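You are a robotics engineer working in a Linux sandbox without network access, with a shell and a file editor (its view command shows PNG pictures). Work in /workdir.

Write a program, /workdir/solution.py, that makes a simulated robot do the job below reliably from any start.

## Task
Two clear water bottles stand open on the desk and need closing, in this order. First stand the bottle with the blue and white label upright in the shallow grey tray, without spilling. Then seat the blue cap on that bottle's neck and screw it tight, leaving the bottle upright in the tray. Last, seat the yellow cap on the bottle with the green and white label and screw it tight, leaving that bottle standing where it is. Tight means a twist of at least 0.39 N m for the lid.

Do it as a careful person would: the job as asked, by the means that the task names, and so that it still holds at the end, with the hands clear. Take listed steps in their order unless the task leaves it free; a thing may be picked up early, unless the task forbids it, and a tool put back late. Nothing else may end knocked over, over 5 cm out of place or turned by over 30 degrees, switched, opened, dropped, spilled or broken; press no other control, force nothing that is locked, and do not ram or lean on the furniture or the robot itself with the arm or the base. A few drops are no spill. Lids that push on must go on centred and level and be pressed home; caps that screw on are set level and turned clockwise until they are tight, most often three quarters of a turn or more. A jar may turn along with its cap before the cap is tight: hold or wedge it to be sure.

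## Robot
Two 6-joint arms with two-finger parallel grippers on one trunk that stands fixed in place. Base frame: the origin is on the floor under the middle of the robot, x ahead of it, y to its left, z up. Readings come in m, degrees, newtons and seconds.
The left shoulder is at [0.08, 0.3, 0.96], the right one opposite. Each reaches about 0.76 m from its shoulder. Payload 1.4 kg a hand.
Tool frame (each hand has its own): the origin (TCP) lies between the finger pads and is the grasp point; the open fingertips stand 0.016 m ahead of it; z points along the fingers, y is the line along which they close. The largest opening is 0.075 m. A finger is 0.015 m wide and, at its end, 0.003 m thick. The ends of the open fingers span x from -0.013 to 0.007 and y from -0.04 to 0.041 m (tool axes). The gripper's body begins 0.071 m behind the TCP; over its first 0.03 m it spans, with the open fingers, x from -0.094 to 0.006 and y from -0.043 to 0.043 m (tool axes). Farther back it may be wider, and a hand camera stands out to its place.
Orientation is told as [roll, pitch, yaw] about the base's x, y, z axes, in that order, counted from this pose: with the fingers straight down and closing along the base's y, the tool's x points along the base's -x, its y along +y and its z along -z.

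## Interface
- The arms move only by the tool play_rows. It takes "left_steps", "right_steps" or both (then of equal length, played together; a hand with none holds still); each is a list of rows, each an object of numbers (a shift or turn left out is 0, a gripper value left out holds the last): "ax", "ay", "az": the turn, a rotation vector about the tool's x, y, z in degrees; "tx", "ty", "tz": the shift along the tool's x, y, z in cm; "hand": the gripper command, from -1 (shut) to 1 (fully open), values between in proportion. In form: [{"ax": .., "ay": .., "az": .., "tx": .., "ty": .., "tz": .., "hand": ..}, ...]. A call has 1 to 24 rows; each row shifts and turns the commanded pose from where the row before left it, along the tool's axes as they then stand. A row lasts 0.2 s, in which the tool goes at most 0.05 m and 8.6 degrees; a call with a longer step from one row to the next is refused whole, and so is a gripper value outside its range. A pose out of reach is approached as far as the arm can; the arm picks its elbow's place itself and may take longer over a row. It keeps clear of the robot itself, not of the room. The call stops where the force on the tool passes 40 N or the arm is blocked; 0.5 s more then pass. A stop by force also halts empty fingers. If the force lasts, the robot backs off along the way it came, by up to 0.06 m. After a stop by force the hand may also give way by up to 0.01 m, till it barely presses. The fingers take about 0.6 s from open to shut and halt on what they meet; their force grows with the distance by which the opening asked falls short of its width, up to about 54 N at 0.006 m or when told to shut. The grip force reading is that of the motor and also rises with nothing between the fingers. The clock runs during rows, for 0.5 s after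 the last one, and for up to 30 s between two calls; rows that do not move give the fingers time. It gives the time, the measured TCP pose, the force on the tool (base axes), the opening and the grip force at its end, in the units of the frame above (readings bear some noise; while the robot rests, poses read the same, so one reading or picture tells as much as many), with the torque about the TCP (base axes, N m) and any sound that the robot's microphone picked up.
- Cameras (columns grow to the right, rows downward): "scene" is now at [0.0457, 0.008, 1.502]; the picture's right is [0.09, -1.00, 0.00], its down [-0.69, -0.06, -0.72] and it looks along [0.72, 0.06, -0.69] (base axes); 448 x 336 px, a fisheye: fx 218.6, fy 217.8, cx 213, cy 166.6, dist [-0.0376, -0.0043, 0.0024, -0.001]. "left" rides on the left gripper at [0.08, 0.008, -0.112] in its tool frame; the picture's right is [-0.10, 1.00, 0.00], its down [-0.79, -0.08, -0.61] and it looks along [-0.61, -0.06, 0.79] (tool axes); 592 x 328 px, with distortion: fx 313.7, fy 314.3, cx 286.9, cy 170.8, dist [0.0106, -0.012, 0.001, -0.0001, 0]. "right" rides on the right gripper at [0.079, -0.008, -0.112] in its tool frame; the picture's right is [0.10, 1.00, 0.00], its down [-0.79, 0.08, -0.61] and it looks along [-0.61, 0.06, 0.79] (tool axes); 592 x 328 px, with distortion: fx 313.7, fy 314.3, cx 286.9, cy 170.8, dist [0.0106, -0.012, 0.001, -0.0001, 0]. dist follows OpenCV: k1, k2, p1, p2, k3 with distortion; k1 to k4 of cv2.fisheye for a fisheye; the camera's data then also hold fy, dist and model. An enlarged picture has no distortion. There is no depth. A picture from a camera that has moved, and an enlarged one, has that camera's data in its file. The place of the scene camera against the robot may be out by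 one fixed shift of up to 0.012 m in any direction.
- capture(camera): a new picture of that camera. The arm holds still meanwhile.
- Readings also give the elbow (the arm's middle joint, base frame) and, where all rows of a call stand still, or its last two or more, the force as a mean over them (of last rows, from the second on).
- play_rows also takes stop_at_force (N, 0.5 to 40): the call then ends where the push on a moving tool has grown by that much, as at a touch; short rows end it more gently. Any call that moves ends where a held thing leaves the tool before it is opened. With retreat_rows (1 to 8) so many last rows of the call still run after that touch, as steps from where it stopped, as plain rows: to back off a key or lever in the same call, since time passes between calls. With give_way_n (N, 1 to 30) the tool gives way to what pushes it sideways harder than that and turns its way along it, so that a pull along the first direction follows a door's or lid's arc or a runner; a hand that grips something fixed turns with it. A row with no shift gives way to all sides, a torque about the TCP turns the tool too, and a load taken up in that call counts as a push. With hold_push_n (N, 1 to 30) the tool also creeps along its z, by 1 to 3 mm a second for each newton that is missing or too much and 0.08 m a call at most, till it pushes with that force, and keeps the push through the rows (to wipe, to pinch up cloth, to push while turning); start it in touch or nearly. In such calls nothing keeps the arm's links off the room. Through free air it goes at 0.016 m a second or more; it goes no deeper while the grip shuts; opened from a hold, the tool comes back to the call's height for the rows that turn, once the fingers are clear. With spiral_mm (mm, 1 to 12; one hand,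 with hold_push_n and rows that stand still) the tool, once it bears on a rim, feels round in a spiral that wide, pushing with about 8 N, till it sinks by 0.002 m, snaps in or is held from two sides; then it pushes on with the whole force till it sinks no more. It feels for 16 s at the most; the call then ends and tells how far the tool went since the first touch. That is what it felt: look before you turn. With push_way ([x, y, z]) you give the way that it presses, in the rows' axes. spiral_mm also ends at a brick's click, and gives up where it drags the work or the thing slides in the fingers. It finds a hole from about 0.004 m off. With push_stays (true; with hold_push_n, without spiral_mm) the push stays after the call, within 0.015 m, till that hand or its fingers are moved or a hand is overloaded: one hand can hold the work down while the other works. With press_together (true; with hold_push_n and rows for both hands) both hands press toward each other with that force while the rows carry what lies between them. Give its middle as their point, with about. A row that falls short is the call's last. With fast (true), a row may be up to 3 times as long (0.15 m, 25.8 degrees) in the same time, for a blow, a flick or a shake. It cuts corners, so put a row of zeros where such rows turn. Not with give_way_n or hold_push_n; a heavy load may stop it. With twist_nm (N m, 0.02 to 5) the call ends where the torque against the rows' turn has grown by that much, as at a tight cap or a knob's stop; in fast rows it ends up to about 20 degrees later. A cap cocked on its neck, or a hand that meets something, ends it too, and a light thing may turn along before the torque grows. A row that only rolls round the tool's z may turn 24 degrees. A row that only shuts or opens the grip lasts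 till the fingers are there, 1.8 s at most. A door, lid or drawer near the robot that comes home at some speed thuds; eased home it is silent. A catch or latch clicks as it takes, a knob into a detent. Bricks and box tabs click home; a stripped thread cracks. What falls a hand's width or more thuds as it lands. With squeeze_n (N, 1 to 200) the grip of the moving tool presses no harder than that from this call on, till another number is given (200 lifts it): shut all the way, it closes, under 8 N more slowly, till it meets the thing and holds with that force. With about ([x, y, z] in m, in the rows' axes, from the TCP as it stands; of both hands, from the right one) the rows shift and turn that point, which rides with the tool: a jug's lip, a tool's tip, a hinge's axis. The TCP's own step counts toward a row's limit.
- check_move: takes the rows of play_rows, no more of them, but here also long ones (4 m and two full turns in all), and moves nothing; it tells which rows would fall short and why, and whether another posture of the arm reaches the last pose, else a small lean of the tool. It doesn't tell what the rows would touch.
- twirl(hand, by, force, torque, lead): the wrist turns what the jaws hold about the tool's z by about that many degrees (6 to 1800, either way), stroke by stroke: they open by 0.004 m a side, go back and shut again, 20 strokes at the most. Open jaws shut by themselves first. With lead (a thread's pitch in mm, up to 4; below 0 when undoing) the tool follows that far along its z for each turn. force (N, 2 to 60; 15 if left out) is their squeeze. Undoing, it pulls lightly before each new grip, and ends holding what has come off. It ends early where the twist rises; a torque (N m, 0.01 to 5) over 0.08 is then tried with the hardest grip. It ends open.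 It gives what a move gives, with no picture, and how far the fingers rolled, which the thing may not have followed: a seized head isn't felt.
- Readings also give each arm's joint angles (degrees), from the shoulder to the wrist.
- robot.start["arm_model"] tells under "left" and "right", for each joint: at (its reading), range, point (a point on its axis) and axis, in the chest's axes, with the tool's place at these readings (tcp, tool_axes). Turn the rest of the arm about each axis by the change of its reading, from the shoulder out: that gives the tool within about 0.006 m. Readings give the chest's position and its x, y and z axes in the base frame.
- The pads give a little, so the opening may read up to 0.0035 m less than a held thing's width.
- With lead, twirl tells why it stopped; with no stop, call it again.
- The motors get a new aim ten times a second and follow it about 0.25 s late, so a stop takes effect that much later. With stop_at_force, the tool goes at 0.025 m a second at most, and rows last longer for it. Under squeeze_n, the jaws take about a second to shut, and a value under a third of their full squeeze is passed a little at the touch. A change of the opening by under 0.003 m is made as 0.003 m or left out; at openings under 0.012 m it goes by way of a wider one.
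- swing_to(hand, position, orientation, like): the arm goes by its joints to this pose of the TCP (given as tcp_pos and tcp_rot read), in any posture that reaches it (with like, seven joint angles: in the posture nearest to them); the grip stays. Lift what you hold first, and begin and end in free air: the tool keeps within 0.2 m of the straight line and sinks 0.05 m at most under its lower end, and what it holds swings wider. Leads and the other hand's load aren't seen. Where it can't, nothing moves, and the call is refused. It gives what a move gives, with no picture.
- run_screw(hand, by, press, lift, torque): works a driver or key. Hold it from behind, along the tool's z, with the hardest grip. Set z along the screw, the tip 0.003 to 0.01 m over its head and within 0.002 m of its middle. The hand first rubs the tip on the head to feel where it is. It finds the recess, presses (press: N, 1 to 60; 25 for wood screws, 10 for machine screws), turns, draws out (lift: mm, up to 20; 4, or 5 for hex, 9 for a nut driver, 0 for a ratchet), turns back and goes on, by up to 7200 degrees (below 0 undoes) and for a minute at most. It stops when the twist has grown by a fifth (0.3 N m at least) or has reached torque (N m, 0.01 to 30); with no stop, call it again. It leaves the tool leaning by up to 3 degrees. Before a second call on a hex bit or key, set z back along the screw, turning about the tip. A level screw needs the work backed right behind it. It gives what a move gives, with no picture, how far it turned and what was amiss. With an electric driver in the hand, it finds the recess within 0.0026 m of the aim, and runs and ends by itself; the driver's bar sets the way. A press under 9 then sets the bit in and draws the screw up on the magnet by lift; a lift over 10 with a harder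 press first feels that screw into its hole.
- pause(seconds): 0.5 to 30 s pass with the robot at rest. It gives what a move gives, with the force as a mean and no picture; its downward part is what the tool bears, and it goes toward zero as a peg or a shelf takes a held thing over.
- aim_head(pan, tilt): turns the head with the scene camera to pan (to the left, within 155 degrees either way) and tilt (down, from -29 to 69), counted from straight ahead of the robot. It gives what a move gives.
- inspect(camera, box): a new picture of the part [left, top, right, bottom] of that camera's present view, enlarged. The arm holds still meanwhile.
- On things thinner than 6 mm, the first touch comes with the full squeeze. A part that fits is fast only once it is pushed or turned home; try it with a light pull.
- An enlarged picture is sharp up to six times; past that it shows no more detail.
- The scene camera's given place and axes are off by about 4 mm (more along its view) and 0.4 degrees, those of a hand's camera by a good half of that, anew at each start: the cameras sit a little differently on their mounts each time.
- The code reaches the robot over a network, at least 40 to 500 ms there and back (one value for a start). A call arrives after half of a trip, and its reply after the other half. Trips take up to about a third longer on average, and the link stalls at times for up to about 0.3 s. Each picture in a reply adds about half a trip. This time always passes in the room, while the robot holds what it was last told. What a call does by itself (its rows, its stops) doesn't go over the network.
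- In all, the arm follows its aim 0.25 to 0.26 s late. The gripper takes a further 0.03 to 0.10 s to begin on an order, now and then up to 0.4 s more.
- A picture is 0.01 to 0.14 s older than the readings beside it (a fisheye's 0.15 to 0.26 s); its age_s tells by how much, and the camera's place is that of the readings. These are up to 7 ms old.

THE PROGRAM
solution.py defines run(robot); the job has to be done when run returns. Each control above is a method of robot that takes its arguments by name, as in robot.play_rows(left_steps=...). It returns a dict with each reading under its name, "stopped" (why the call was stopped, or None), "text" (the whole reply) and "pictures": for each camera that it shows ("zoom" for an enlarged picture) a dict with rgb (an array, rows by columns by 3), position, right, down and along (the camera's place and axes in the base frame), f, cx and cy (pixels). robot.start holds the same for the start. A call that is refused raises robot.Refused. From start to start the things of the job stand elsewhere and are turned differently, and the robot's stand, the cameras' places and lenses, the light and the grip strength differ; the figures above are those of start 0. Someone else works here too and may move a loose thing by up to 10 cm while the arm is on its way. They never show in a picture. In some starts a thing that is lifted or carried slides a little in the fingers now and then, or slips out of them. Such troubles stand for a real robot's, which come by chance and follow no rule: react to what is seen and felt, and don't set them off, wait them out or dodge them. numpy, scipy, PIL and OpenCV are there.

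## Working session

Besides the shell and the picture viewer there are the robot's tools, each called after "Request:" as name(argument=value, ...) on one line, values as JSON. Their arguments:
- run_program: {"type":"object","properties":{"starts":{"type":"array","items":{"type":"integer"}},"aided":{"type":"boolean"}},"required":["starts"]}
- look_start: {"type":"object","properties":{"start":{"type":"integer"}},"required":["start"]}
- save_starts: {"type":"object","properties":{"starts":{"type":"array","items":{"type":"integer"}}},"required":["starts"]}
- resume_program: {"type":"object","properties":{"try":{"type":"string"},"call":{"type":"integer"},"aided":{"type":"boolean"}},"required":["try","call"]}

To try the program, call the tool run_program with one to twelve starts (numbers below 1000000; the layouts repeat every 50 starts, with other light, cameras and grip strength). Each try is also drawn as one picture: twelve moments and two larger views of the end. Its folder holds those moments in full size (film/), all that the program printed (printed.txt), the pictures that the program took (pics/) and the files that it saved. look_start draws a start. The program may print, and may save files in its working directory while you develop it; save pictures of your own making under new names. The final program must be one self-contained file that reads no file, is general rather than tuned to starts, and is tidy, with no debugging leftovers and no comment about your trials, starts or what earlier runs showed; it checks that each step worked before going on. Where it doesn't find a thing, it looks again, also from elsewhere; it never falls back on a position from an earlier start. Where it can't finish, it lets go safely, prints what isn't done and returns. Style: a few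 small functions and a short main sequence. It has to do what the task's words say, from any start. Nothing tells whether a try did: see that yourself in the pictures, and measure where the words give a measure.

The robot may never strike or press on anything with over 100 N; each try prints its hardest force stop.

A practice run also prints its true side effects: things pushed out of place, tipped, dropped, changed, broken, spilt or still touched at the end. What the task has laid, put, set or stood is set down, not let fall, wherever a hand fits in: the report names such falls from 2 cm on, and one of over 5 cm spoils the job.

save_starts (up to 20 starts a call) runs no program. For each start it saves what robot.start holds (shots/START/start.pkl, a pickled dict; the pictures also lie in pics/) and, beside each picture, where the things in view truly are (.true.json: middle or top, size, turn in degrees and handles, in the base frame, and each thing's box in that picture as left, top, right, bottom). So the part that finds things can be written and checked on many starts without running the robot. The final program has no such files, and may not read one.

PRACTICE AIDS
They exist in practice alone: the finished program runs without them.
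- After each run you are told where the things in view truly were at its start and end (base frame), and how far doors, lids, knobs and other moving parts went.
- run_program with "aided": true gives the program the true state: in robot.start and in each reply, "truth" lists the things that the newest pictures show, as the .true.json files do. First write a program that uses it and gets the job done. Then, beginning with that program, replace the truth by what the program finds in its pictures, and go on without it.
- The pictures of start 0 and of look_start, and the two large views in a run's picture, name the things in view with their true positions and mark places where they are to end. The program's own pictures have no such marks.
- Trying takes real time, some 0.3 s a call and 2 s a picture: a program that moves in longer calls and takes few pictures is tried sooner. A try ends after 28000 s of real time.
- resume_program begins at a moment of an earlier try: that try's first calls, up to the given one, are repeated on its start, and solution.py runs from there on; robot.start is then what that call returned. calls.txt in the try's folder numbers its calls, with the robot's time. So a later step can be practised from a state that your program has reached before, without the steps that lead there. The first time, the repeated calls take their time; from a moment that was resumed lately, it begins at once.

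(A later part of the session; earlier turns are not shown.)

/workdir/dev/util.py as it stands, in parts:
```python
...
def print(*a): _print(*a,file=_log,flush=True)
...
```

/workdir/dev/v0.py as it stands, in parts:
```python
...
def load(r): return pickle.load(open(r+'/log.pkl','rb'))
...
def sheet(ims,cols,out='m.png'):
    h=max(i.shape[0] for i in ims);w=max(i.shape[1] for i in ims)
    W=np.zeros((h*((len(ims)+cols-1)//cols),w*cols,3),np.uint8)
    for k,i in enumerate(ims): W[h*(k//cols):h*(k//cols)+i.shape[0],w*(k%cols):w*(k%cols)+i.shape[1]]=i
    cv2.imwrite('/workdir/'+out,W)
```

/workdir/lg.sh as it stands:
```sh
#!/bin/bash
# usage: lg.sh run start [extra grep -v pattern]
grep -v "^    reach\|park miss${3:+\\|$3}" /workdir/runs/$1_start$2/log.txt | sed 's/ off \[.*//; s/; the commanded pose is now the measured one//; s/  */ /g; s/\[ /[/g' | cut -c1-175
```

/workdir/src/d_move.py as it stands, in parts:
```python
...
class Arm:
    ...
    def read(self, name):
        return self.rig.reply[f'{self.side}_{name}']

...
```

Request:
run_program(starts=[21,2,50,73,122,125,126,127,129,118,105,107], aided=true)

```text
start 21: the program ran to its end; ended at 482 s after 330 calls; force stops 0; side effects: none; picture: runs/037_start21/film.png
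truly, at the start (base frame, m): water bottle middle [0.58, 0.105, 0.866], turned 59.0 degrees; grey battery tray top [0.48, -0.16, 0.763], turned 0.0 degrees; water bottle middle [0.44, 0.163, 0.866], turned 63.0 degrees; grey battery tray middle [0.48, -0.16, 0.766], turned 0.0 degrees; lid middle [0.58, -0.24, 0.766], turned -90.0 degrees; lid middle [0.58, 0.23, 0.766], turned -90.0 degrees; soldering iron middle [0.761, -0.205, 0.799], turned -90.0 degrees; green practice board middle [0.695, -0.085, 0.774], turned -90.0 degrees; steel board holder middle [0.695, -0.085, 0.767], turned -90.0 degrees; soldering iron rest middle [0.76, -0.19, 0.783], turned -90.0 degrees; test button middle [0.726, 0.088, 0.78], slid to -0.0 (shut 0.0, open 0.002); yellow battery tester middle [0.745, 0.105, 0.774], turned -94.0 degrees; experiment board middle [0.8, 0.31, 0.78], turned -87.0 degrees; top desk drawer middle [0.585, -0.569, 0.618], slid to 0.0 (shut 0.0, open 0.36); empty white reel middle [0.635, -0.645, 0.772], turned -70.0 degrees
truly, at the end (base frame, m): water bottle middle [0.483, -0.17, 0.87], turned 29.0 degrees; grey battery tray top [0.48, -0.165, 0.763], turned -1.0 degrees; water bottle middle [0.431, 0.168, 0.866], turned 67.0 degrees; lid middle [0.431, 0.168, 0.97], turned 40.0 degrees; lid middle [0.483, -0.17, 0.974], turned -25.0 degrees; grey battery tray middle [0.48, -0.165, 0.766], turned -1.0 degrees
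truly, parts that move: test button slides from 0 (shut) to 2 (open) mm: -0 at the start, -0 to -0 on the way, -0 at the end; top desk drawer slides from 0 (shut) to 360 (open) mm: 0 at the start, 0 to 0 on the way, 0 at the end; tester contact spring slides from 0 (shut) to 2 (open) mm: -0 at the start, -0 to -0 on the way, -0 at the end; yellow bell button slides from 0 (shut) to 2 (open) mm: -0 at the start, -0 to -0 on the way, -0 at the end; yellow propeller turns from 0 (shut) to 360 (open) degrees: -0 at the start, -0 to -0 on the way, -0 at the end; servo dial turns from 0 (shut) to 180 (open) degrees: 0 at the start, 0 to 0 on the way, 0 at the end; motor switch slides from 0 (shut) to 12 (open) mm: 0 at the start, 0 to 0 on the way, 0 at the end; servo arm turns from 0 (shut) to 180 (open) degrees: 0 at the start, 0 to 0 on the way, 0 at the end
all done

start 2: the program ran to its end; ended at 427 s after 322 calls; force stops 0; side effects: none; picture: runs/037_start2/film.png
truly, at the start (base frame, m): water bottle middle [0.576, -0.053, 0.866], turned -98.0 degrees; grey battery tray top [0.48, -0.21, 0.763], turned 0.0 degrees; water bottle middle [0.523, 0.037, 0.866], turned 158.0 degrees; grey battery tray middle [0.48, -0.21, 0.766], turned 0.0 degrees; lid middle [0.58, -0.29, 0.766], turned -90.0 degrees; green practice board middle [0.695, -0.135, 0.774], turned -90.0 degrees; steel board holder middle [0.695, -0.135, 0.767], turned -90.0 degrees; soldering iron middle [0.761, -0.255, 0.799], turned -90.0 degrees; yellow bell button middle [0.752, 0.223, 0.779], slid to -0.0 (shut 0.0, open 0.002); soldering iron rest middle [0.76, -0.24, 0.783], turned -90.0 degrees; experiment board middle [0.8, 0.26, 0.78], turned -87.0 degrees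; yellow battery tester middle [0.745, 0.055, 0.774], turned -94.0 degrees
truly, at the end (base frame, m): water bottle middle [0.477, -0.216, 0.87], turned -129.0 degrees; water bottle middle [0.522, 0.046, 0.866], turned 168.0 degrees; lid middle [0.477, -0.216, 0.974], turned -25.0 degrees; grey battery tray middle [0.481, -0.211, 0.766], turned 0.0 degrees; lid middle [0.522, 0.046, 0.97], turned 4.0 degrees
truly, parts that move: yellow bell button slides from 0 (shut) to 2 (open) mm: -0 at the start, -0 to -0 on the way, -0 at the end; yellow propeller turns from 0 (shut) to 360 (open) degrees: -0 at the start, -0 to -0 on the way, -0 at the end; servo dial turns from 0 (shut) to 180 (open) degrees: 0 at the start, 0 to 0 on the way, 0 at the end; test button slides from 0 (shut) to 2 (open) mm: -0 at the start, -0 to -0 on the way, -0 at the end; top desk drawer slides from 0 (shut) to 360 (open) mm: 0 at the start, 0 to 0 on the way, 0 at the end; kitchen scale tare button slides from 0 (shut) to 2 (open) mm: -0 at the start, -0 to -0 on the way, -0 at the end; first bay contact spring slides from 0 (shut) to 2 (open) mm: -0 at the start, -0 to -0 on the way, -0 at the end; second bay contact spring slides from 0 (shut) to 2 (open) mm: -0 at the start, -0 to -0 on the way, -0 at the end
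all done

start 50: the program ran to its end; ended at 508 s after 330 calls; force stops 0; side effects: none; picture: runs/037_start50/film.png
truly, at the start (base frame, m): water bottle middle [0.607, 0.088, 0.866], turned -7.0 degrees; grey battery tray top [0.53, -0.16, 0.763], turned 0.0 degrees; water bottle middle [0.53, 0.276, 0.866], turned -46.0 degrees; grey battery tray middle [0.53, -0.16, 0.766], turned 0.0 degrees; lid middle [0.63, -0.24, 0.766], turned -90.0 degrees; green practice board middle [0.745, -0.085, 0.774], turned -90.0 degrees; steel board holder middle [0.745, -0.085, 0.767], turned -90.0 degrees; soldering iron middle [0.811, -0.205, 0.799], turned -90.0 degrees; soldering iron rest middle [0.81, -0.19, 0.783], turned -90.0 degrees; top desk drawer middle [0.635, -0.569, 0.618], slid to 0.0 (shut 0.0, open 0.36)
truly, at the end (base frame, m): water bottle middle [0.537, -0.17, 0.87], turned -31.0 degrees; grey battery tray top [0.532, -0.165, 0.763], turned -1.0 degrees; water bottle middle [0.527, 0.278, 0.866], turned -52.0 degrees; lid middle [0.527, 0.278, 0.97], turned -36.0 degrees; lid middle [0.537, -0.17, 0.974], turned -29.0 degrees; grey battery tray middle [0.532, -0.165, 0.766], turned -1.0 degrees
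truly, parts that move: top desk drawer slides from 0 (shut) to 360 (open) mm: 0 at the start, 0 to 0 on the way, 0 at the end; test button slides from 0 (shut) to 2 (open) mm: -0 at the start, -0 to -0 on the way, -0 at the end; tester contact spring slides from 0 (shut) to 2 (open) mm: -0 at the start, -0 to -0 on the way, -0 at the end; yellow bell button slides from 0 (shut) to 2 (open) mm: -0 at the start, -0 to -0 on the way, -0 at the end; yellow propeller turns from 0 (shut) to 360 (open) degrees: -0 at the start, -0 to -0 on the way, -0 at the end; servo dial turns from 0 (shut) to 180 (open) degrees: 0 at the start, 0 to 0 on the way, 0 at the end; motor switch slides from 0 (shut) to 12 (open) mm: 0 at the start, 0 to 0 on the way, 0 at the end; servo arm turns from 0 (shut) to 180 (open) degrees: 0 at the start, 0 to 0 on the way, 0 at the end
all done

start 73: the program ran to its end; ended at 447 s after 301 calls; force stops 0; side effects: none; picture: runs/037_start73/film.png
truly, at the start (base frame, m): water bottle middle [0.477, 0.015, 0.866], turned 166.0 degrees; grey battery tray top [0.38, -0.11, 0.763], turned 0.0 degrees; water bottle middle [0.449, 0.147, 0.866], turned 46.0 degrees; lid middle [0.48, 0.28, 0.766], turned -90.0 degrees; lid middle [0.48, -0.19, 0.766], turned -90.0 degrees; grey battery tray middle [0.38, -0.11, 0.766], turned 0.0 degrees; soldering iron middle [0.661, -0.155, 0.799], turned -90.0 degrees; yellow battery tester middle [0.645, 0.155, 0.774], turned -94.0 degrees; soldering iron rest middle [0.66, -0.14, 0.783], turned -90.0 degrees; experiment board middle [0.7, 0.36, 0.78], turned -87.0 degrees; empty white reel middle [0.535, -0.595, 0.772], turned -70.0 degrees; transistor bag middle [0.607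, 0.55, 0.765]; green practice board middle [0.595, -0.035, 0.774], turned -90.0 degrees; steel board holder middle [0.595, -0.035, 0.767], turned -90.0 degrees; top desk drawer middle [0.485, -0.519, 0.618], slid to 0.0 (shut 0.0, open 0.36); kitchen scale middle [0.71, -0.47, 0.769], turned -90.0 degrees
truly, at the end (base frame, m): water bottle middle [0.385, -0.113, 0.87], turned 156.0 degrees; water bottle middle [0.444, 0.154, 0.866], turned 53.0 degrees; lid middle [0.444, 0.154, 0.97], turned 14.0 degrees; lid middle [0.385, -0.113, 0.974], turned -60.0 degrees; grey battery tray middle [0.387, -0.114, 0.766], turned 0.0 degrees; empty white reel middle [0.535, -0.595, 0.772], turned -70.0 degrees; yellow bell button middle [0.652, 0.323, 0.779], slid to -0.0 (shut 0.0, open 0.002); tester contact spring middle [0.621, 0.182, 0.785], slid to -0.0 (shut 0.0, open 0.002); kitchen scale tare button middle [0.624, -0.525, 0.779], slid to -0.0 (shut 0.0, open 0.002)
truly, parts that move: top desk drawer slides from 0 (shut) to 360 (open) mm: 0 at the start, 0 to 0 on the way, 0 at the end; kitchen scale tare button slides from 0 (shut) to 2 (open) mm: -0 at the start, -0 to -0 on the way, -0 at the end; servo dial turns from 0 (shut) to 180 (open) degrees: 0 at the start, 0 to 0 on the way, 0 at the end; motor switch slides from 0 (shut) to 12 (open) mm: 0 at the start, 0 to 0 on the way, 0 at the end; yellow bell button slides from 0 (shut) to 2 (open) mm: -0 at the start, -0 to -0 on the way, -0 at the end; board power switch slides from 0 (shut) to 12 (open) mm: 0 at the start, 0 to 0 on the way, 0 at the end; tester contact spring slides from 0 (shut) to 2 (open) mm: -0 at the start, -0 to -0 on the way, -0 at the end; second bay contact spring slides from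 0 (shut) to 2 (open) mm: -0 at the start, -0 to -0 on the way, -0 at the end
all done

start 122: the program ran to its end; ended at 604 s after 371 calls; force stops 0; side effects: none; picture: runs/037_start122/film.png
truly, at the start (base frame, m): water bottle middle [0.593, 0.037, 0.866], turned -162.0 degrees; grey battery tray top [0.48, -0.16, 0.763], turned 0.0 degrees; water bottle middle [0.457, 0.13, 0.866], turned 67.0 degrees; grey battery tray middle [0.48, -0.16, 0.766], turned 0.0 degrees; lid middle [0.58, -0.24, 0.766], turned -90.0 degrees; lid middle [0.58, 0.23, 0.766], turned -90.0 degrees; soldering iron middle [0.761, -0.205, 0.799], turned -90.0 degrees; green practice board middle [0.695, -0.085, 0.774], turned -90.0 degrees; steel board holder middle [0.695, -0.085, 0.767], turned -90.0 degrees; transistor bag middle [0.707, 0.5, 0.765]; soldering iron rest middle [0.76, -0.19, 0.783], turned -90.0 degrees; test button middle [0.726, 0.088, 0.78], slid to -0.0 (shut 0.0, open 0.002); yellow battery tester middle [0.745, 0.105, 0.774], turned -94.0 degrees; experiment board middle [0.8, 0.31, 0.78], turned -87.0 degrees; top desk drawer middle [0.585, -0.569, 0.618], slid to 0.0 (shut 0.0, open 0.36); empty white reel middle [0.635, -0.645, 0.772], turned -70.0 degrees
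truly, at the end (base frame, m): water bottle middle [0.481, -0.169, 0.87], turned 171.0 degrees; grey battery tray top [0.481, -0.164, 0.763], turned 0.0 degrees; water bottle middle [0.456, 0.134, 0.866], turned 65.0 degrees; lid middle [0.481, -0.169, 0.974], turned -57.0 degrees; lid middle [0.456, 0.134, 0.97], turned 18.0 degrees; grey battery tray middle [0.481, -0.164, 0.766], turned 0.0 degrees
truly, parts that move: test button slides from 0 (shut) to 2 (open) mm: -0 at the start, -0 to -0 on the way, -0 at the end; top desk drawer slides from 0 (shut) to 360 (open) mm: 0 at the start, 0 to 0 on the way, 0 at the end; yellow bell button slides from 0 (shut) to 2 (open) mm: -0 at the start, -0 to -0 on the way, -0 at the end; yellow propeller turns from 0 (shut) to 360 (open) degrees: -0 at the start, -0 to -0 on the way, -0 at the end; servo dial turns from 0 (shut) to 180 (open) degrees: 0 at the start, 0 to 0 on the way, 0 at the end; second bay contact spring slides from 0 (shut) to 2 (open) mm: -0 at the start, -0 to -0 on the way, -0 at the end; first bay contact spring slides from 0 (shut) to 2 (open) mm: -0 at the start, -0 to -0 on the way, -0 at the end; tester contact spring slides from 0 (shut) to 2 (open) mm: -0 at the start, -0 to -0 on the way, -0 at the end
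trouble: the blue bottle is not where it was
all done

start 125: the program ran to its end; ended at 558 s after 445 calls; force stops 0; side effects: none; picture: runs/037_start125/film.png
truly, at the start (base frame, m): water bottle middle [0.532, -0.059, 0.866], turned 57.0 degrees; grey battery tray top [0.43, -0.16, 0.763], turned 0.0 degrees; water bottle middle [0.498, 0.084, 0.866], turned -78.0 degrees; lid middle [0.53, -0.24, 0.766], turned -90.0 degrees; lid middle [0.53, 0.23, 0.766], turned -90.0 degrees; grey battery tray middle [0.43, -0.16, 0.766], turned 0.0 degrees; yellow bell button middle [0.702, 0.273, 0.779], slid to -0.0 (shut 0.0, open 0.002); soldering iron middle [0.711, -0.205, 0.799], turned -90.0 degrees; transistor bag middle [0.657, 0.5, 0.765]; steel board holder middle [0.645, -0.085, 0.767], turned -90.0 degrees; soldering iron rest middle [0.71, -0.19, 0.783], turned -90.0 degrees; experiment board middle [0.75, 0.31, 0.78], turned -87.0 degrees; yellow battery tester middle [0.695, 0.105, 0.774], turned -94.0 degrees; top desk drawer middle [0.535, -0.569, 0.618], slid to 0.0 (shut 0.0, open 0.36); empty white reel middle [0.585, -0.645, 0.772], turned -70.0 degrees; blue nine volt battery middle [0.797, 0.411, 0.801], turned -87.0 degrees
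truly, at the end (base frame, m): water bottle middle [0.524, -0.064, 0.866], turned 57.0 degrees; grey battery tray top [0.419, -0.204, 0.763], turned -24.0 degrees; water bottle middle [0.498, 0.084, 0.866], turned -78.0 degrees; grey battery tray middle [0.419, -0.204, 0.766], turned -24.0 degrees; lid middle [0.53, 0.23, 0.766], turned -90.0 degrees
truly, parts that move: yellow bell button slides from 0 (shut) to 2 (open) mm: -0 at the start, -0 to -0 on the way, -0 at the end; top desk drawer slides from 0 (shut) to 360 (open) mm: 0 at the start, 0 to 0 on the way, 0 at the end; first bay contact spring slides from 0 (shut) to 2 (open) mm: -0 at the start, -0 to -0 on the way, -0 at the end; test button slides from 0 (shut) to 2 (open) mm: -0 at the start, -0 to -0 on the way, -0 at the end; yellow propeller turns from 0 (shut) to 360 (open) degrees: -0 at the start, -0 to -0 on the way, -0 at the end; tester contact spring slides from 0 (shut) to 2 (open) mm: -0 at the start, -0 to -0 on the way, -0 at the end
trouble: the blue bottle slid in the fingers
trouble: the tray is not to be seen
trouble: the tray is not to be seen
trouble: the tray is not to be seen
trouble: the tray is not to be seen
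trouble: the tray is not to be seen
trouble: the tray is not to be seen
not done: stand the blue bottle in the tray; close the blue bottle; leave the blue bottle upright in the tray; close the green bottle

start 126: the program ran to its end; ended at 471 s after 302 calls; force stops 0; side effects: none; picture: runs/037_start126/film.png
truly, at the start (base frame, m): water bottle middle [0.539, 0.113, 0.866], turned -82.0 degrees; grey battery tray top [0.43, -0.11, 0.763], turned 0.0 degrees; water bottle middle [0.387, 0.245, 0.866], turned 111.0 degrees; lid middle [0.53, 0.28, 0.766], turned -90.0 degrees; grey battery tray middle [0.43, -0.11, 0.766], turned 0.0 degrees; yellow bell button middle [0.702, 0.323, 0.779], slid to -0.0 (shut 0.0, open 0.002); servo dial middle [0.702, 0.37, 0.79], turned to 0.0 degrees (shut 0.0, open 180.0); test button middle [0.676, 0.138, 0.78], slid to -0.0 (shut 0.0, open 0.002); yellow battery tester middle [0.695, 0.155, 0.774], turned -94.0 degrees; experiment board middle [0.75, 0.36, 0.78], turned -87.0 degrees; yellow propeller middle [0.8, 0.27, 0.806], turned to -0.0 degrees (shut 0.0, open 360.0); transistor bag middle [0.657, 0.55, 0.765]; soldering iron middle [0.711, -0.155, 0.799], turned -90.0 degrees; empty white reel middle [0.585, -0.595, 0.772], turned -70.0 degrees; soldering iron rest middle [0.71, -0.14, 0.783], turned -90.0 degrees; top desk drawer middle [0.535, -0.519, 0.618], slid to 0.0 (shut 0.0, open 0.36)
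truly, at the end (base frame, m): water bottle middle [0.43, -0.114, 0.87], turned -99.0 degrees; water bottle middle [0.381, 0.25, 0.866], turned 106.0 degrees; lid middle [0.381, 0.25, 0.97], turned 50.0 degrees; lid middle [0.43, -0.114, 0.974], turned -59.0 degrees; grey battery tray middle [0.432, -0.113, 0.766], turned 0.0 degrees
truly, parts that move: yellow bell button slides from 0 (shut) to 2 (open) mm: -0 at the start, -0 to -0 on the way, -0 at the end; servo dial turns from 0 (shut) to 180 (open) degrees: 0 at the start, 0 to 0 on the way, 0 at the end; test button slides from 0 (shut) to 2 (open) mm: -0 at the start, -0 to -0 on the way, -0 at the end; yellow propeller turns from 0 (shut) to 360 (open) degrees: -0 at the start, -0 to -0 on the way, -0 at the end; top desk drawer slides from 0 (shut) to 360 (open) mm: 0 at the start, 0 to 0 on the way, 0 at the end; second bay contact spring slides from 0 (shut) to 2 (open) mm: -0 at the start, -0 to -0 on the way, -0 at the end; first bay contact spring slides from 0 (shut) to 2 (open) mm: -0 at the start, -0 to -0 on the way, -0 at the end; tester contact spring slides from 0 (shut) to 2 (open) mm: -0 at the start, -0 to -0 on the way, -0 at the end
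all done

start 127: the program ran to its end; ended at 510 s after 372 calls; force stops 0; side effects: none; picture: runs/037_start127/film.png
truly, at the start (base frame, m): water bottle middle [0.512, -0.049, 0.866], turned 112.0 degrees; grey battery tray top [0.43, -0.16, 0.763], turned 0.0 degrees; water bottle middle [0.482, 0.082, 0.866], turned -28.0 degrees; lid middle [0.53, -0.24, 0.766], turned -90.0 degrees; grey battery tray middle [0.43, -0.16, 0.766], turned 0.0 degrees; lid middle [0.53, 0.23, 0.766], turned -90.0 degrees; yellow bell button middle [0.702, 0.273, 0.779], slid to -0.0 (shut 0.0, open 0.002); soldering iron middle [0.711, -0.205, 0.799], turned -90.0 degrees; green practice board middle [0.645, -0.085, 0.774], turned -90.0 degrees; steel board holder middle [0.645, -0.085, 0.767], turned -90.0 degrees; soldering iron rest middle [0.71, -0.19, 0.783], turned -90.0 degrees; test button middle [0.676, 0.088, 0.78], slid to -0.0 (shut 0.0, open 0.002); experiment board middle [0.75, 0.31, 0.78], turned -87.0 degrees; yellow battery tester middle [0.695, 0.105, 0.774], turned -94.0 degrees; top desk drawer middle [0.535, -0.569, 0.618], slid to 0.0 (shut 0.0, open 0.36); kitchen scale tare button middle [0.674, -0.575, 0.779], slid to -0.0 (shut 0.0, open 0.002)
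truly, at the end (base frame, m): water bottle middle [0.433, -0.171, 0.87], turned 108.0 degrees; water bottle middle [0.48, 0.094, 0.866], turned -29.0 degrees; lid middle [0.433, -0.171, 0.974], turned -67.0 degrees; lid middle [0.48, 0.094, 0.97], turned 6.0 degrees; grey battery tray middle [0.431, -0.168, 0.766], turned -1.0 degrees
truly, parts that move: yellow bell button slides from 0 (shut) to 2 (open) mm: -0 at the start, -0 to -0 on the way, -0 at the end; test button slides from 0 (shut) to 2 (open) mm: -0 at the start, -0 to -0 on the way, -0 at the end; top desk drawer slides from 0 (shut) to 360 (open) mm: 0 at the start, 0 to 0 on the way, 0 at the end; kitchen scale tare button slides from 0 (shut) to 2 (open) mm: -0 at the start, -0 to -0 on the way, -0 at the end; second bay contact spring slides from 0 (shut) to 2 (open) mm: -0 at the start, -0 to -0 on the way, -0 at the end; first bay contact spring slides from 0 (shut) to 2 (open) mm: -0 at the start, -0 to -0 on the way, -0 at the end; yellow propeller turns from 0 (shut) to 360 (open) degrees: -0 at the start, -0 to -0 on the way, -0 at the end; tester contact spring slides from 0 (shut) to 2 (open) mm: -0 at the start, -0 to -0 on the way, -0 at the end
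trouble: the blue bottle slid in the fingers
trouble: the blue bottle slid in the fingers
all done

start 129: the program ran to its end; ended at 423 s after 311 calls; force stops 0; side effects: none; picture: runs/037_start129/film.png
truly, at the start (base frame, m): water bottle middle [0.555, 0.016, 0.866], turned 179.0 degrees; grey battery tray top [0.38, -0.16, 0.763], turned 0.0 degrees; water bottle middle [0.465, 0.113, 0.866], turned 132.0 degrees; lid middle [0.48, -0.24, 0.766], turned -90.0 degrees; lid middle [0.48, 0.23, 0.766], turned -90.0 degrees; grey battery tray middle [0.38, -0.16, 0.766], turned 0.0 degrees; servo dial middle [0.652, 0.32, 0.79], turned to 0.0 degrees (shut 0.0, open 180.0); motor switch middle [0.643, 0.369, 0.782], slid to 0.0 (shut 0.0, open 0.012); yellow bell button middle [0.652, 0.273, 0.779], slid to -0.0 (shut 0.0, open 0.002); soldering iron middle [0.661, -0.205, 0.799], turned -90.0 degrees; soldering iron rest middle [0.66, -0.19, 0.783], turned -90.0 degrees; transistor bag middle [0.607, 0.5, 0.765]; green practice board middle [0.595, -0.085, 0.774], turned -90.0 degrees; steel board holder middle [0.595, -0.085, 0.767], turned -90.0 degrees; experiment board middle [0.7, 0.31, 0.78], turned -87.0 degrees; yellow battery tester middle [0.645, 0.105, 0.774], turned -94.0 degrees
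truly, at the end (base frame, m): water bottle middle [0.384, -0.166, 0.87], turned 173.0 degrees; water bottle middle [0.463, 0.117, 0.866], turned 130.0 degrees; lid middle [0.384, -0.166, 0.974], turned -60.0 degrees; lid middle [0.463, 0.117, 0.97], turned 59.0 degrees; grey battery tray middle [0.383, -0.16, 0.766], turned 0.0 degrees; motor switch middle [0.643, 0.369, 0.782], slid to 0.0 (shut 0.0, open 0.012); servo dial middle [0.652, 0.32, 0.79], turned to 0.0 degrees (shut 0.0, open 180.0); transistor bag middle [0.607, 0.5, 0.765]; soldering iron middle [0.661, -0.205, 0.799], turned -90.0 degrees; yellow bell button middle [0.652, 0.273, 0.779], slid to -0.0 (shut 0.0, open 0.002)
truly, parts that move: servo dial turns from 0 (shut) to 180 (open) degrees: 0 at the start, 0 to 0 on the way, 0 at the end; motor switch slides from 0 (shut) to 12 (open) mm: 0 at the start, 0 to 0 on the way, 0 at the end; yellow bell button slides from 0 (shut) to 2 (open) mm: -0 at the start, -0 to -0 on the way, -0 at the end; kitchen scale tare button slides from 0 (shut) to 2 (open) mm: -0 at the start, -0 to -0 on the way, -0 at the end; top desk drawer slides from 0 (shut) to 360 (open) mm: 0 at the start, 0 to 0 on the way, 0 at the end; board power switch slides from 0 (shut) to 12 (open) mm: 0 at the start, 0 to 0 on the way, 0 at the end; yellow propeller turns from 0 (shut) to 360 (open) degrees: -0 at the start, -0 to -0 on the way, -0 at the end; test button slides from 0 (shut) to 2 (open) mm: -0 at the start, -0 to -0 on the way, -0 at the end
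all done

start 118: the program ran to its end; ended at 436 s after 333 calls; force stops 0; side effects: none; picture: runs/037_start118/film.png
truly, at the start (base frame, m): water bottle middle [0.593, 0.069, 0.866], turned 55.0 degrees; grey battery tray top [0.43, -0.16, 0.763], turned 0.0 degrees; water bottle middle [0.409, 0.14, 0.866], turned 0.0 degrees; lid middle [0.53, -0.24, 0.766], turned -90.0 degrees; lid middle [0.53, 0.23, 0.766], turned -90.0 degrees; grey battery tray middle [0.43, -0.16, 0.766], turned 0.0 degrees; soldering iron middle [0.711, -0.205, 0.799], turned -90.0 degrees; transistor bag middle [0.657, 0.5, 0.765]; green practice board middle [0.645, -0.085, 0.774], turned -90.0 degrees; steel board holder middle [0.645, -0.085, 0.767], turned -90.0 degrees; soldering iron rest middle [0.71, -0.19, 0.783], turned -90.0 degrees; test button middle [0.676, 0.088, 0.78], slid to -0.0 (shut 0.0, open 0.002); experiment board middle [0.75, 0.31, 0.78], turned -87.0 degrees; yellow battery tester middle [0.695, 0.105, 0.774], turned -94.0 degrees; top desk drawer middle [0.535, -0.569, 0.618], slid to 0.0 (shut 0.0, open 0.36); kitchen scale tare button middle [0.674, -0.575, 0.779], slid to -0.0 (shut 0.0, open 0.002)
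truly, at the end (base frame, m): water bottle middle [0.425, -0.17, 0.87], turned 33.0 degrees; water bottle middle [0.404, 0.146, 0.866], turned 6.0 degrees; lid middle [0.425, -0.17, 0.974], turned -67.0 degrees; lid middle [0.404, 0.146, 0.97], turned 23.0 degrees; grey battery tray middle [0.429, -0.164, 0.766], turned 0.0 degrees
truly, parts that move: test button slides from 0 (shut) to 2 (open) mm: -0 at the start, -0 to -0 on the way, -0 at the end; top desk drawer slides from 0 (shut) to 360 (open) mm: 0 at the start, 0 to 0 on the way, 0 at the end; kitchen scale tare button slides from 0 (shut) to 2 (open) mm: -0 at the start, -0 to -0 on the way, -0 at the end; servo dial turns from 0 (shut) to 180 (open) degrees: 0 at the start, 0 to 0 on the way, 0 at the end; yellow bell button slides from 0 (shut) to 2 (open) mm: -0 at the start, -0 to -0 on the way, -0 at the end; yellow propeller turns from 0 (shut) to 360 (open) degrees: -0 at the start, -0 to -0 on the way, -0 at the end; servo arm turns from 0 (shut) to 180 (open) degrees: 0 at the start, 0 to 0 on the way, 0 at the end; second bay contact spring slides from 0 (shut) to 2 (open) mm: -0 at the start, -0 to -0 on the way, -0 at the end
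all done

start 105: the program ran to its end; ended at 438 s after 322 calls; force stops 0; side effects: none; picture: runs/037_start105/film.png
truly, at the start (base frame, m): water bottle middle [0.519, 0.035, 0.866], turned 66.0 degrees; grey battery tray top [0.43, -0.16, 0.763], turned 0.0 degrees; water bottle middle [0.422, 0.062, 0.866], turned 104.0 degrees; lid middle [0.53, -0.24, 0.766], turned -90.0 degrees; grey battery tray middle [0.43, -0.16, 0.766], turned 0.0 degrees; lid middle [0.53, 0.23, 0.766], turned -90.0 degrees; yellow bell button middle [0.702, 0.273, 0.779], slid to -0.0 (shut 0.0, open 0.002); soldering iron middle [0.711, -0.205, 0.799], turned -90.0 degrees; green practice board middle [0.645, -0.085, 0.774], turned -90.0 degrees; steel board holder middle [0.645, -0.085, 0.767], turned -90.0 degrees; soldering iron rest middle [0.71, -0.19, 0.783], turned -90.0 degrees; test button middle [0.676, 0.088, 0.78], slid to -0.0 (shut 0.0, open 0.002); experiment board middle [0.75, 0.31, 0.78], turned -87.0 degrees; yellow battery tester middle [0.695, 0.105, 0.774], turned -94.0 degrees; top desk drawer middle [0.535, -0.569, 0.618], slid to 0.0 (shut 0.0, open 0.36); kitchen scale tare button middle [0.674, -0.575, 0.779], slid to -0.0 (shut 0.0, open 0.002)
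truly, at the end (base frame, m): water bottle middle [0.438, -0.169, 0.87], turned 32.0 degrees; grey battery tray top [0.431, -0.164, 0.763], turned 0.0 degrees; water bottle middle [0.425, 0.066, 0.866], turned 102.0 degrees; lid middle [0.438, -0.169, 0.974], turned -60.0 degrees; lid middle [0.425, 0.066, 0.97], turned -8.0 degrees; grey battery tray middle [0.431, -0.164, 0.766], turned 0.0 degrees
truly, parts that move: yellow bell button slides from 0 (shut) to 2 (open) mm: -0 at the start, -0 to -0 on the way, -0 at the end; test button slides from 0 (shut) to 2 (open) mm: -0 at the start, -0 to -0 on the way, -0 at the end; top desk drawer slides from 0 (shut) to 360 (open) mm: 0 at the start, 0 to 0 on the way, 0 at the end; kitchen scale tare button slides from 0 (shut) to 2 (open) mm: -0 at the start, -0 to -0 on the way, -0 at the end; servo dial turns from 0 (shut) to 180 (open) degrees: 0 at the start, 0 to 0 on the way, 0 at the end; yellow propeller turns from 0 (shut) to 360 (open) degrees: -0 at the start, -0 to -0 on the way, -0 at the end; second bay contact spring slides from 0 (shut) to 2 (open) mm: -0 at the start, -0 to -0 on the way, -0 at the end; first bay contact spring slides from 0 (shut) to 2 (open) mm: -0 at the start, -0 to -0 on the way, -0 at the end
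all done

start 107: the program ran to its end; ended at 619 s after 394 calls; force stops 0; side effects: none; picture: runs/037_start107/film.png
truly, at the start (base frame, m): water bottle middle [0.505, 0.068, 0.866], turned 39.0 degrees; grey battery tray top [0.43, -0.11, 0.763], turned 0.0 degrees; water bottle middle [0.457, 0.325, 0.866], turned -19.0 degrees; lid middle [0.53, -0.19, 0.766], turned -90.0 degrees; grey battery tray middle [0.43, -0.11, 0.766], turned 0.0 degrees; lid middle [0.53, 0.28, 0.766], turned -90.0 degrees; soldering iron middle [0.711, -0.155, 0.799], turned -90.0 degrees; empty white reel middle [0.585, -0.595, 0.772], turned -70.0 degrees; soldering iron rest middle [0.71, -0.14, 0.783], turned -90.0 degrees; top desk drawer middle [0.535, -0.519, 0.618], slid to 0.0 (shut 0.0, open 0.36); green practice board middle [0.645, -0.035, 0.774], turned -90.0 degrees; steel board holder middle [0.645, -0.035, 0.767], turned -90.0 degrees; test button middle [0.676, 0.138, 0.78], slid to -0.0 (shut 0.0, open 0.002); kitchen scale middle [0.76, -0.47, 0.769], turned -90.0 degrees; yellow battery tester middle [0.695, 0.155, 0.774], turned -94.0 degrees; soldering iron lead middle [0.823, -0.284, 0.766]
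truly, at the end (base frame, m): water bottle middle [0.436, -0.112, 0.87], turned 18.0 degrees; water bottle middle [0.451, 0.338, 0.866], turned -33.0 degrees; lid middle [0.451, 0.338, 0.97], turned -140.0 degrees; lid middle [0.436, -0.112, 0.974], turned -52.0 degrees; grey battery tray middle [0.431, -0.107, 0.766], turned 0.0 degrees
truly, parts that move: top desk drawer slides from 0 (shut) to 360 (open) mm: 0 at the start, 0 to 0 on the way, 0 at the end; test button slides from 0 (shut) to 2 (open) mm: -0 at the start, -0 to -0 on the way, -0 at the end; yellow bell button slides from 0 (shut) to 2 (open) mm: -0 at the start, -0 to -0 on the way, -0 at the end; yellow propeller turns from 0 (shut) to 360 (open) degrees: -0 at the start, -0 to -0 on the way, -0 at the end; servo dial turns from 0 (shut) to 180 (open) degrees: 0 at the start, 0 to 0 on the way, 0 at the end; board power switch slides from 0 (shut) to 12 (open) mm: 0 at the start, 0 to 0 on the way, 0 at the end; second bay contact spring slides from 0 (shut) to 2 (open) mm: -0 at the start, -0 to -0 on the way, -0 at the end; first bay contact spring slides from 0 (shut) to 2 (open) mm: -0 at the start, -0 to -0 on the way, -0 at the end
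trouble: the left hand missed the yellow cap
trouble: the left hand missed the yellow cap
all done
```

```bash
cd /workdir; ./lg.sh 037 125 "stops so far\|find cap\|find green" | head -42; python3 - <<'E'
exec(open('dev/v0.py').read())
L=load('runs/037_start125')
for e in L:
    if 20<e['n']<62: print(e['n'],e['tag'][-28:],e['cam'], [(t['centre'],t['tilt'],t['yaw']) for t in e['truth'] if t['name'] in('water bottle','grey battery tray') and 'centre' in t and t['centre'][1]<0], e['read']['right_tcp_pos'])
E
```

```text
mount [-1.2 -0.8 2.5] [0.49]
mount [-2. -0.8 2.3] [0.51]
 route left 8 [477.7 477.7 510.9]
 route right 8 [495.5 471.4 471.4]
 find blue [542.5 -65.9 849.5] [0.3 -0. ] [0.4 0.56 0.29 0.7 0.51]
 route left 9 [420.3 351.2 351.2]
 see bottle [20] [-10.8 17.4 -6.2] [-3. -1.7] [0.4 0.43 0.36 0.75 0.59] tool [-161.8 -187. 352.1]
 route left 9 [332.4 332.4 403.5]
 find tray [441.8 -168.9 760. ] [1. -0.005 0. ] [0.96 0.89 0.84 0.95]
 placed [100.7 102.9 0. ]
 PEEK bottle-tray [102. 101. 100.] tilt 0 [0.76, 0.973]
carry plan 0.0467 right 45.0 (75, 0.1) [0. 0. 0.]
 route right 23 [314.3 59.8 59.8]
 see bottle [31] [-7.1 6.4 -9.2] [-1.5 1.3] [0.55 0.59 0.59 0.18 0.32] tool [-10.1 8.6 106.5]
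 see bottle [33] [0.7 1.9 0.7] [-0.1 -0.2] [0.48 0.56 0.51 0.14 0.35] tool [-6.1 -0.2 58. ]
 width 0.0614 miss [-2. -0.4 -1.5]
 PEEK bottle-tray [101. 101. 122.] tilt 1 [0.781, 0.995]
 slide 0.0 0.65 miss [-0.2 -1.2 -0.7] 0.0614
 slide 0.5 0.65 miss [-1. -0.3 -1.5] 0.0614
 slide 6.5 0.41 miss [-11.2 -5.6 -28.4] 0.0579
 route right 20 [73.1 73.1 319. ]
TROUBLE the blue bottle slid in the fingers
 find blue [534.6 -71.1 849.5] [0.2 -0.1] [0.38 0.55 0.28 0.7 0.5 ]
 route left 9 [420.8 350.2 350.2]
 see bottle [65] [-13. 19.7 -4.6] [-3.7 -1.3] [0.39 0.43 0.3 0.76 0.6 ] tool [-152.5 -191.7 349.6]
 route left 9 [326.9 326.9 400.1]
 find tray [663.7 -92.7 760. ] [1. 0.002 0. ] [0.41 0.23 0.31 0.46]
 find tray [624.3 -90.6 760. ] [0.999 -0.048 0. ] [0.19 0.29 0.23 0.47]
 find tray [744.6 347.2 760. ] [0.998 0.056 0. ] [0.79 0.11 0.55 0.3 ]
 route left 9 [292.5 242.4 242.4]
 see bottle [78] [-17.2 23. 3. ] [-3.8 -1. ] [0.34 0.39 0.29 0.39 0.18] tool [-141.9 -59.9 279. ]
 find tray [573.1 -81.5 760. ] [1. 0.019 0. ] [0.11 0.45 0.11 0.29]
 find tray [754.1 480.9 760. ] [0.999 0.033 0. ] [0.05 0.93 0.28 -0.01]
 find tray [715.8 -453.1 760. ] [0.996 -0.085 0. ] [0.07 0.81 0.49 0.04]
 route left 9 [212.4 212.4 263.6]
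 route right 9 [305.7 259.5 259.5]
 see bottle [89] [-22.3 -3.8 10.9] [6.5 -7.7] [0.01 0.07 0.12 0.22 0.35] tool [-156.8 83.1 283.1]
 find tray [649.1 485.4 760. ] [0.934 -0.357 0. ] [0.63 0.16 -0.15 0.17]
 find tray [563.5 449.5 760. ] [0.991 0.137 0. ] [0.78 0.09 0.01 0.05]
 find tray [580. -89.1 760. ] [0.997 0.082 0. ] [0.93 0.03 0.61 0.06]
 route right 9 [259.5 259.5 305.7]
 route left 15 [292.5 181.4 181.4]
21 look_from/overview/zoom left [([0.532, -0.059, 0.866], 0, 57.0), ([0.43, -0.16, 0.766], 0, 0.0)] [0.3223, -0.355, 1.0698]
22 look_from/overview/zoom left [([0.532, -0.059, 0.866], 0, 57.0), ([0.43, -0.16, 0.766], 0, 0.0)] [0.3223, -0.355, 1.0698]
23 look_from/overview/zoom left [([0.532, -0.059, 0.866], 0, 57.0), ([0.43, -0.16, 0.766], 0, 0.0)] [0.3223, -0.355, 1.0698]
24 look_from/find_bottle/zoom left [([0.532, -0.059, 0.866], 0, 57.0), ([0.43, -0.16, 0.766], 0, 0.0)] [0.3223, -0.355, 1.0698]
27 survey/find_cap/zoom scene [([0.532, -0.059, 0.866], 0, 57.0), ([0.43, -0.16, 0.766], 0, 0.0)] [0.3222, -0.3551, 1.0695]
28 search/find_tray/zoom scene [([0.532, -0.059, 0.866], 0, 57.0), ([0.43, -0.16, 0.766], 0, 0.0)] [0.3222, -0.3551, 1.0695]
31 align/see/zoom right [([0.532, -0.059, 0.866], 0, 57.0), ([0.43, -0.16, 0.766], 0, 0.0)] [0.509, -0.1621, 0.858]
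33 align/see/zoom right [([0.532, -0.059, 0.866], 0, 57.0), ([0.43, -0.16, 0.766], 0, 0.0)] [0.5168, -0.1117, 0.8516]
39 peek scene [([0.531, -0.059, 0.888], 1, 57.0), ([0.43, -0.16, 0.766], 0, 0.0)] [0.5359, -0.0561, 0.8774]
40 carry/slide/zoom right [([0.531, -0.059, 0.888], 1, 57.0), ([0.43, -0.16, 0.766], 0, 0.0)] [0.5359, -0.0561, 0.8774]
42 carry/slide/zoom right [([0.506, -0.082, 0.889], 1, 54.0), ([0.43, -0.16, 0.766], 0, 0.0)] [0.5116, -0.0828, 0.8782]
44 carry/slide/zoom right [([0.496, -0.095, 0.868], 4, 52.0), ([0.419, -0.204, 0.766], 0, -24.0)] [0.4966, -0.1032, 0.9056]
55 survey/overview/zoom scene [([0.524, -0.064, 0.866], 0, 57.0), ([0.419, -0.204, 0.766], 0, -24.0)] [0.3228, -0.3566, 1.071]
56 survey/overview/zoom scene [([0.524, -0.064, 0.866], 0, 57.0), ([0.419, -0.204, 0.766], 0, -24.0)] [0.3228, -0.3566, 1.071]
57 survey/overview/zoom scene [([0.524, -0.064, 0.866], 0, 57.0), ([0.419, -0.204, 0.766], 0, -24.0)] [0.3228, -0.3566, 1.071]
58 search/find_bottle/zoom scene [([0.524, -0.064, 0.866], 0, 57.0), ([0.419, -0.204, 0.766], 0, -24.0)] [0.3228, -0.3566, 1.071]
59 survey/find_cap/zoom scene [([0.524, -0.064, 0.866], 0, 57.0), ([0.419, -0.204, 0.766], 0, -24.0)] [0.3228, -0.3566, 1.071]
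60 search/find_bottle/zoom scene [([0.524, -0.064, 0.866], 0, 57.0), ([0.419, -0.204, 0.766], 0, -24.0)] [0.3228, -0.3566, 1.071]
61 search/find_bottle/zoom scene [([0.524, -0.064, 0.866], 0, 57.0), ([0.419, -0.204, 0.766], 0, -24.0)] [0.3228, -0.3566, 1.071]
```

```bash
cd /workdir; ./lg.sh 037 122 "stops so far\|find cap\|find green" | grep -B6 -A12 TROUBLE; echo; ./lg.sh 037 107 "stops so far\|find green" | grep -B7 -A2 TROUBLE
```

```text
 see bottle [100] [-2.6 -7.1 -1.5] [4. -0.3] [0.44 0.2 0.32 0.04 0.02] tool [12.2 -6.8 61.9]
 see bottle [105] [2.2 -4.9 2.6] [1. 1.2] [0.41 0.25 0.29 0.04 0.01] tool [7.6 -1.5 62.1]
 route right 21 [35.6 35.6 40.9]
 put [-9.7 -9. -1.3]
 route right 24 [29.4 29.4 196.7]
 route left 41 [42.9 42.9 237.3]
TROUBLE the blue bottle is not where it was
 find blue [479.5 -167.3 849.5] [0.6 -0.2] [0.25 0.51 0.35 0.73 0.45]
close plan 0.0429 0 -5 (90, 0.13)
pick plan right 0.0227 75 35
 route right 29 [216.4 59.2 59.2]
 see cap [139] [4.8 6.7 3.8] [-1.6 -2.1] [0.58 0.82 0.44] tool [-6.3 -5.6 74.9]
 see cap [141] [-0.6 0.2 1. ] [-0.8 -0.3] [0.61 0.82 0.49] tool [0.1 0.9 38.4]
 touch [0.5 0.3 -0.7] [-0.5 -0.3 -6.3]
 see cap [146] [-0.9 0.2 0.1] [-0.6 0.6] [0.49 0.66 0.18] tool [0.9 1.3 11.7]
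 route right 32 [64.7 47.5 47.5]
 route left 46 [221.4 59.8 59.8]
 see bottle [154] [-5.4 5.3 20.1] [1. 5.] [0.39 0.64 0.22 0.21 0.13] tool [-32.1 2.1 86.8]
 see bottle [156] [-2.6 -0.3 0.8] [0.3 0.9] [0.52 0.67 0.25 0.18 0.1 ] tool [11. -1.1 55.8]

pick plan left 0.0159 -95 -30
 route left 35 [134.6 45.7 45.7]
 see cap [198] [2.6 -3.3 10.3] [-7.9 4.6] [0.5 0.61 0.55] tool [2.1 5.9 63.8]
 see cap [200] [2.4 -1.4 2.3] [1.1 4. ] [0.57 0.69 0.57] tool [-0.2 3. 35.3]
 touch [0. 0. -7.6] [-0. -0. -7.4]
 see cap [211] [2.3 -0. -0.1] [0.2 1.7] [0.49 0.57 0.4 ] tool [3.2 2.3 6. ]
 route left 33 [25.4 25.4 124.3]
TROUBLE the left hand missed the yellow cap
 find blue [440.4 -116. 849.5] [0.8 -0.3] [0.33 0.5 0.42 0.78 0.69]
 find cap yellow [532.3 277.7 766.2] [0.59 0.7 0.59]
--
pick plan left 0.0159 -95 -30
 route left 35 [134.6 45.6 45.6]
 see cap [226] [2.6 -2.2 9.4] [-6.1 6.9] [0.5 0.63 0.54] tool [3. 6.3 64.4]
 see cap [230] [1.3 -1.6 0.8] [-2.4 4. ] [0.55 0.62 0.61] tool [-1.6 2.3 36.2]
 touch [-0. 0. -6.4] [0. -0. -8.6]
 see cap [237] [2.4 -2.1 -0.1] [-2.5 3. ] [0.47 0.47 0.48] tool [0.9 2.6 5.9]
 route left 32 [21.8 21.8 124.3]
TROUBLE the left hand missed the yellow cap
 find blue [440.4 -116. 849.5] [0.8 -0.3] [0.33 0.5 0.42 0.78 0.69]
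 find cap yellow [532.3 277.7 766.2] [0.59 0.7 0.59]
```

```bash
cd /workdir; ./lg.sh 037 122 "stops so far\|find cap\|find green" | grep -B14 TROUBLE | grep "see bottle\|plan"; python3 - <<'E'
exec(open('dev/v0.py').read())
L=load('runs/037_start122')
print([(e['n'],e['tag']) for e in L if 90<e['n']<125])
E
grep "see bottle" runs/037_start122/log.txt | sed -n 3,9p | cut -c1-200
```

```text
 see bottle [98] [4.6 -17.9 32.3] [-3.1 7.3] [0.23 0.5 0.35 0.05 -0. ] tool [-49.2 -3.6 107.4]
 see bottle [100] [-2.6 -7.1 -1.5] [4. -0.3] [0.44 0.2 0.32 0.04 0.02] tool [12.2 -6.8 61.9]
 see bottle [105] [2.2 -4.9 2.6] [1. 1.2] [0.41 0.25 0.29 0.04 0.01] tool [7.6 -1.5 62.1]
[(98, 'align/see/zoom'), (100, 'align/see/zoom'), (105, 'align/see/zoom')]
  see bottle [98] [  4.6 -17.9  32.3] [-3.1  7.3] [ 0.23  0.5   0.35  0.05 -0.  ] tool [-49.2  -3.6 107.4] off [0. 0. 0.] [0. 0. 0.]
  see bottle [100] [-2.6 -7.1 -1.5] [ 4.  -0.3] [0.44 0.2  0.32 0.04 0.02] tool [12.2 -6.8 61.9] off [ -5.3  19.4 -19.6] [-0.4  6.2  1.4]
  see bottle [105] [ 2.2 -4.9  2.6] [1.  1.2] [0.41 0.25 0.29 0.04 0.01] tool [ 7.6 -1.5 62.1] off [ -3.5  26.5 -19.4] [-0.5  4.7  3.1]
  see bottle [154] [-5.4  5.3 20.1] [1. 5.] [0.39 0.64 0.22 0.21 0.13] tool [-32.1   2.1  86.8] off [0. 0. 0.] [0. 0. 0.]
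  see bottle [156] [-2.6 -0.3  0.8] [0.3 0.9] [0.52 0.67 0.25 0.18 0.1 ] tool [11.  -1.1 55.8] off [  5.5  -4.8 -15.7] [-0.8  2.8  2.9]
  see bottle [277] [-3.3  7.6  8.1] [-0.2 -1.2] [0.63 0.65 0.71 0.17 0.1 ] tool [-24.7   3.4 101.6] off [0. 0. 0.] [0. 0. 0.]
  see bottle [280] [ 1.1 -0.5  0.2] [ 1.2 -0.7] [0.66 0.69 0.57 0.13 0.17] tool [ 9.  -1.6 58.5] off [ 3.3 -7.6 -6.4] [ 0.1  0.9 -0.4]
```

```bash
cd /workdir; cat > dev/v25.py <<'E'
exec(open('/workdir/dev/v0.py').read())
r=sys.argv[1]; L=load(glob.glob('runs/'+r)[0]); ims=[]
for n in sys.argv[2].split(','):
    e=[e for e in L if e['n']==int(n)][0]; ims.append(e['pic']['rgb'][:,:,::-1].copy())
sheet(ims,2)
E
python3 dev/v25.py 037_start122 98,100,154,156
```

```text
(no output)
```

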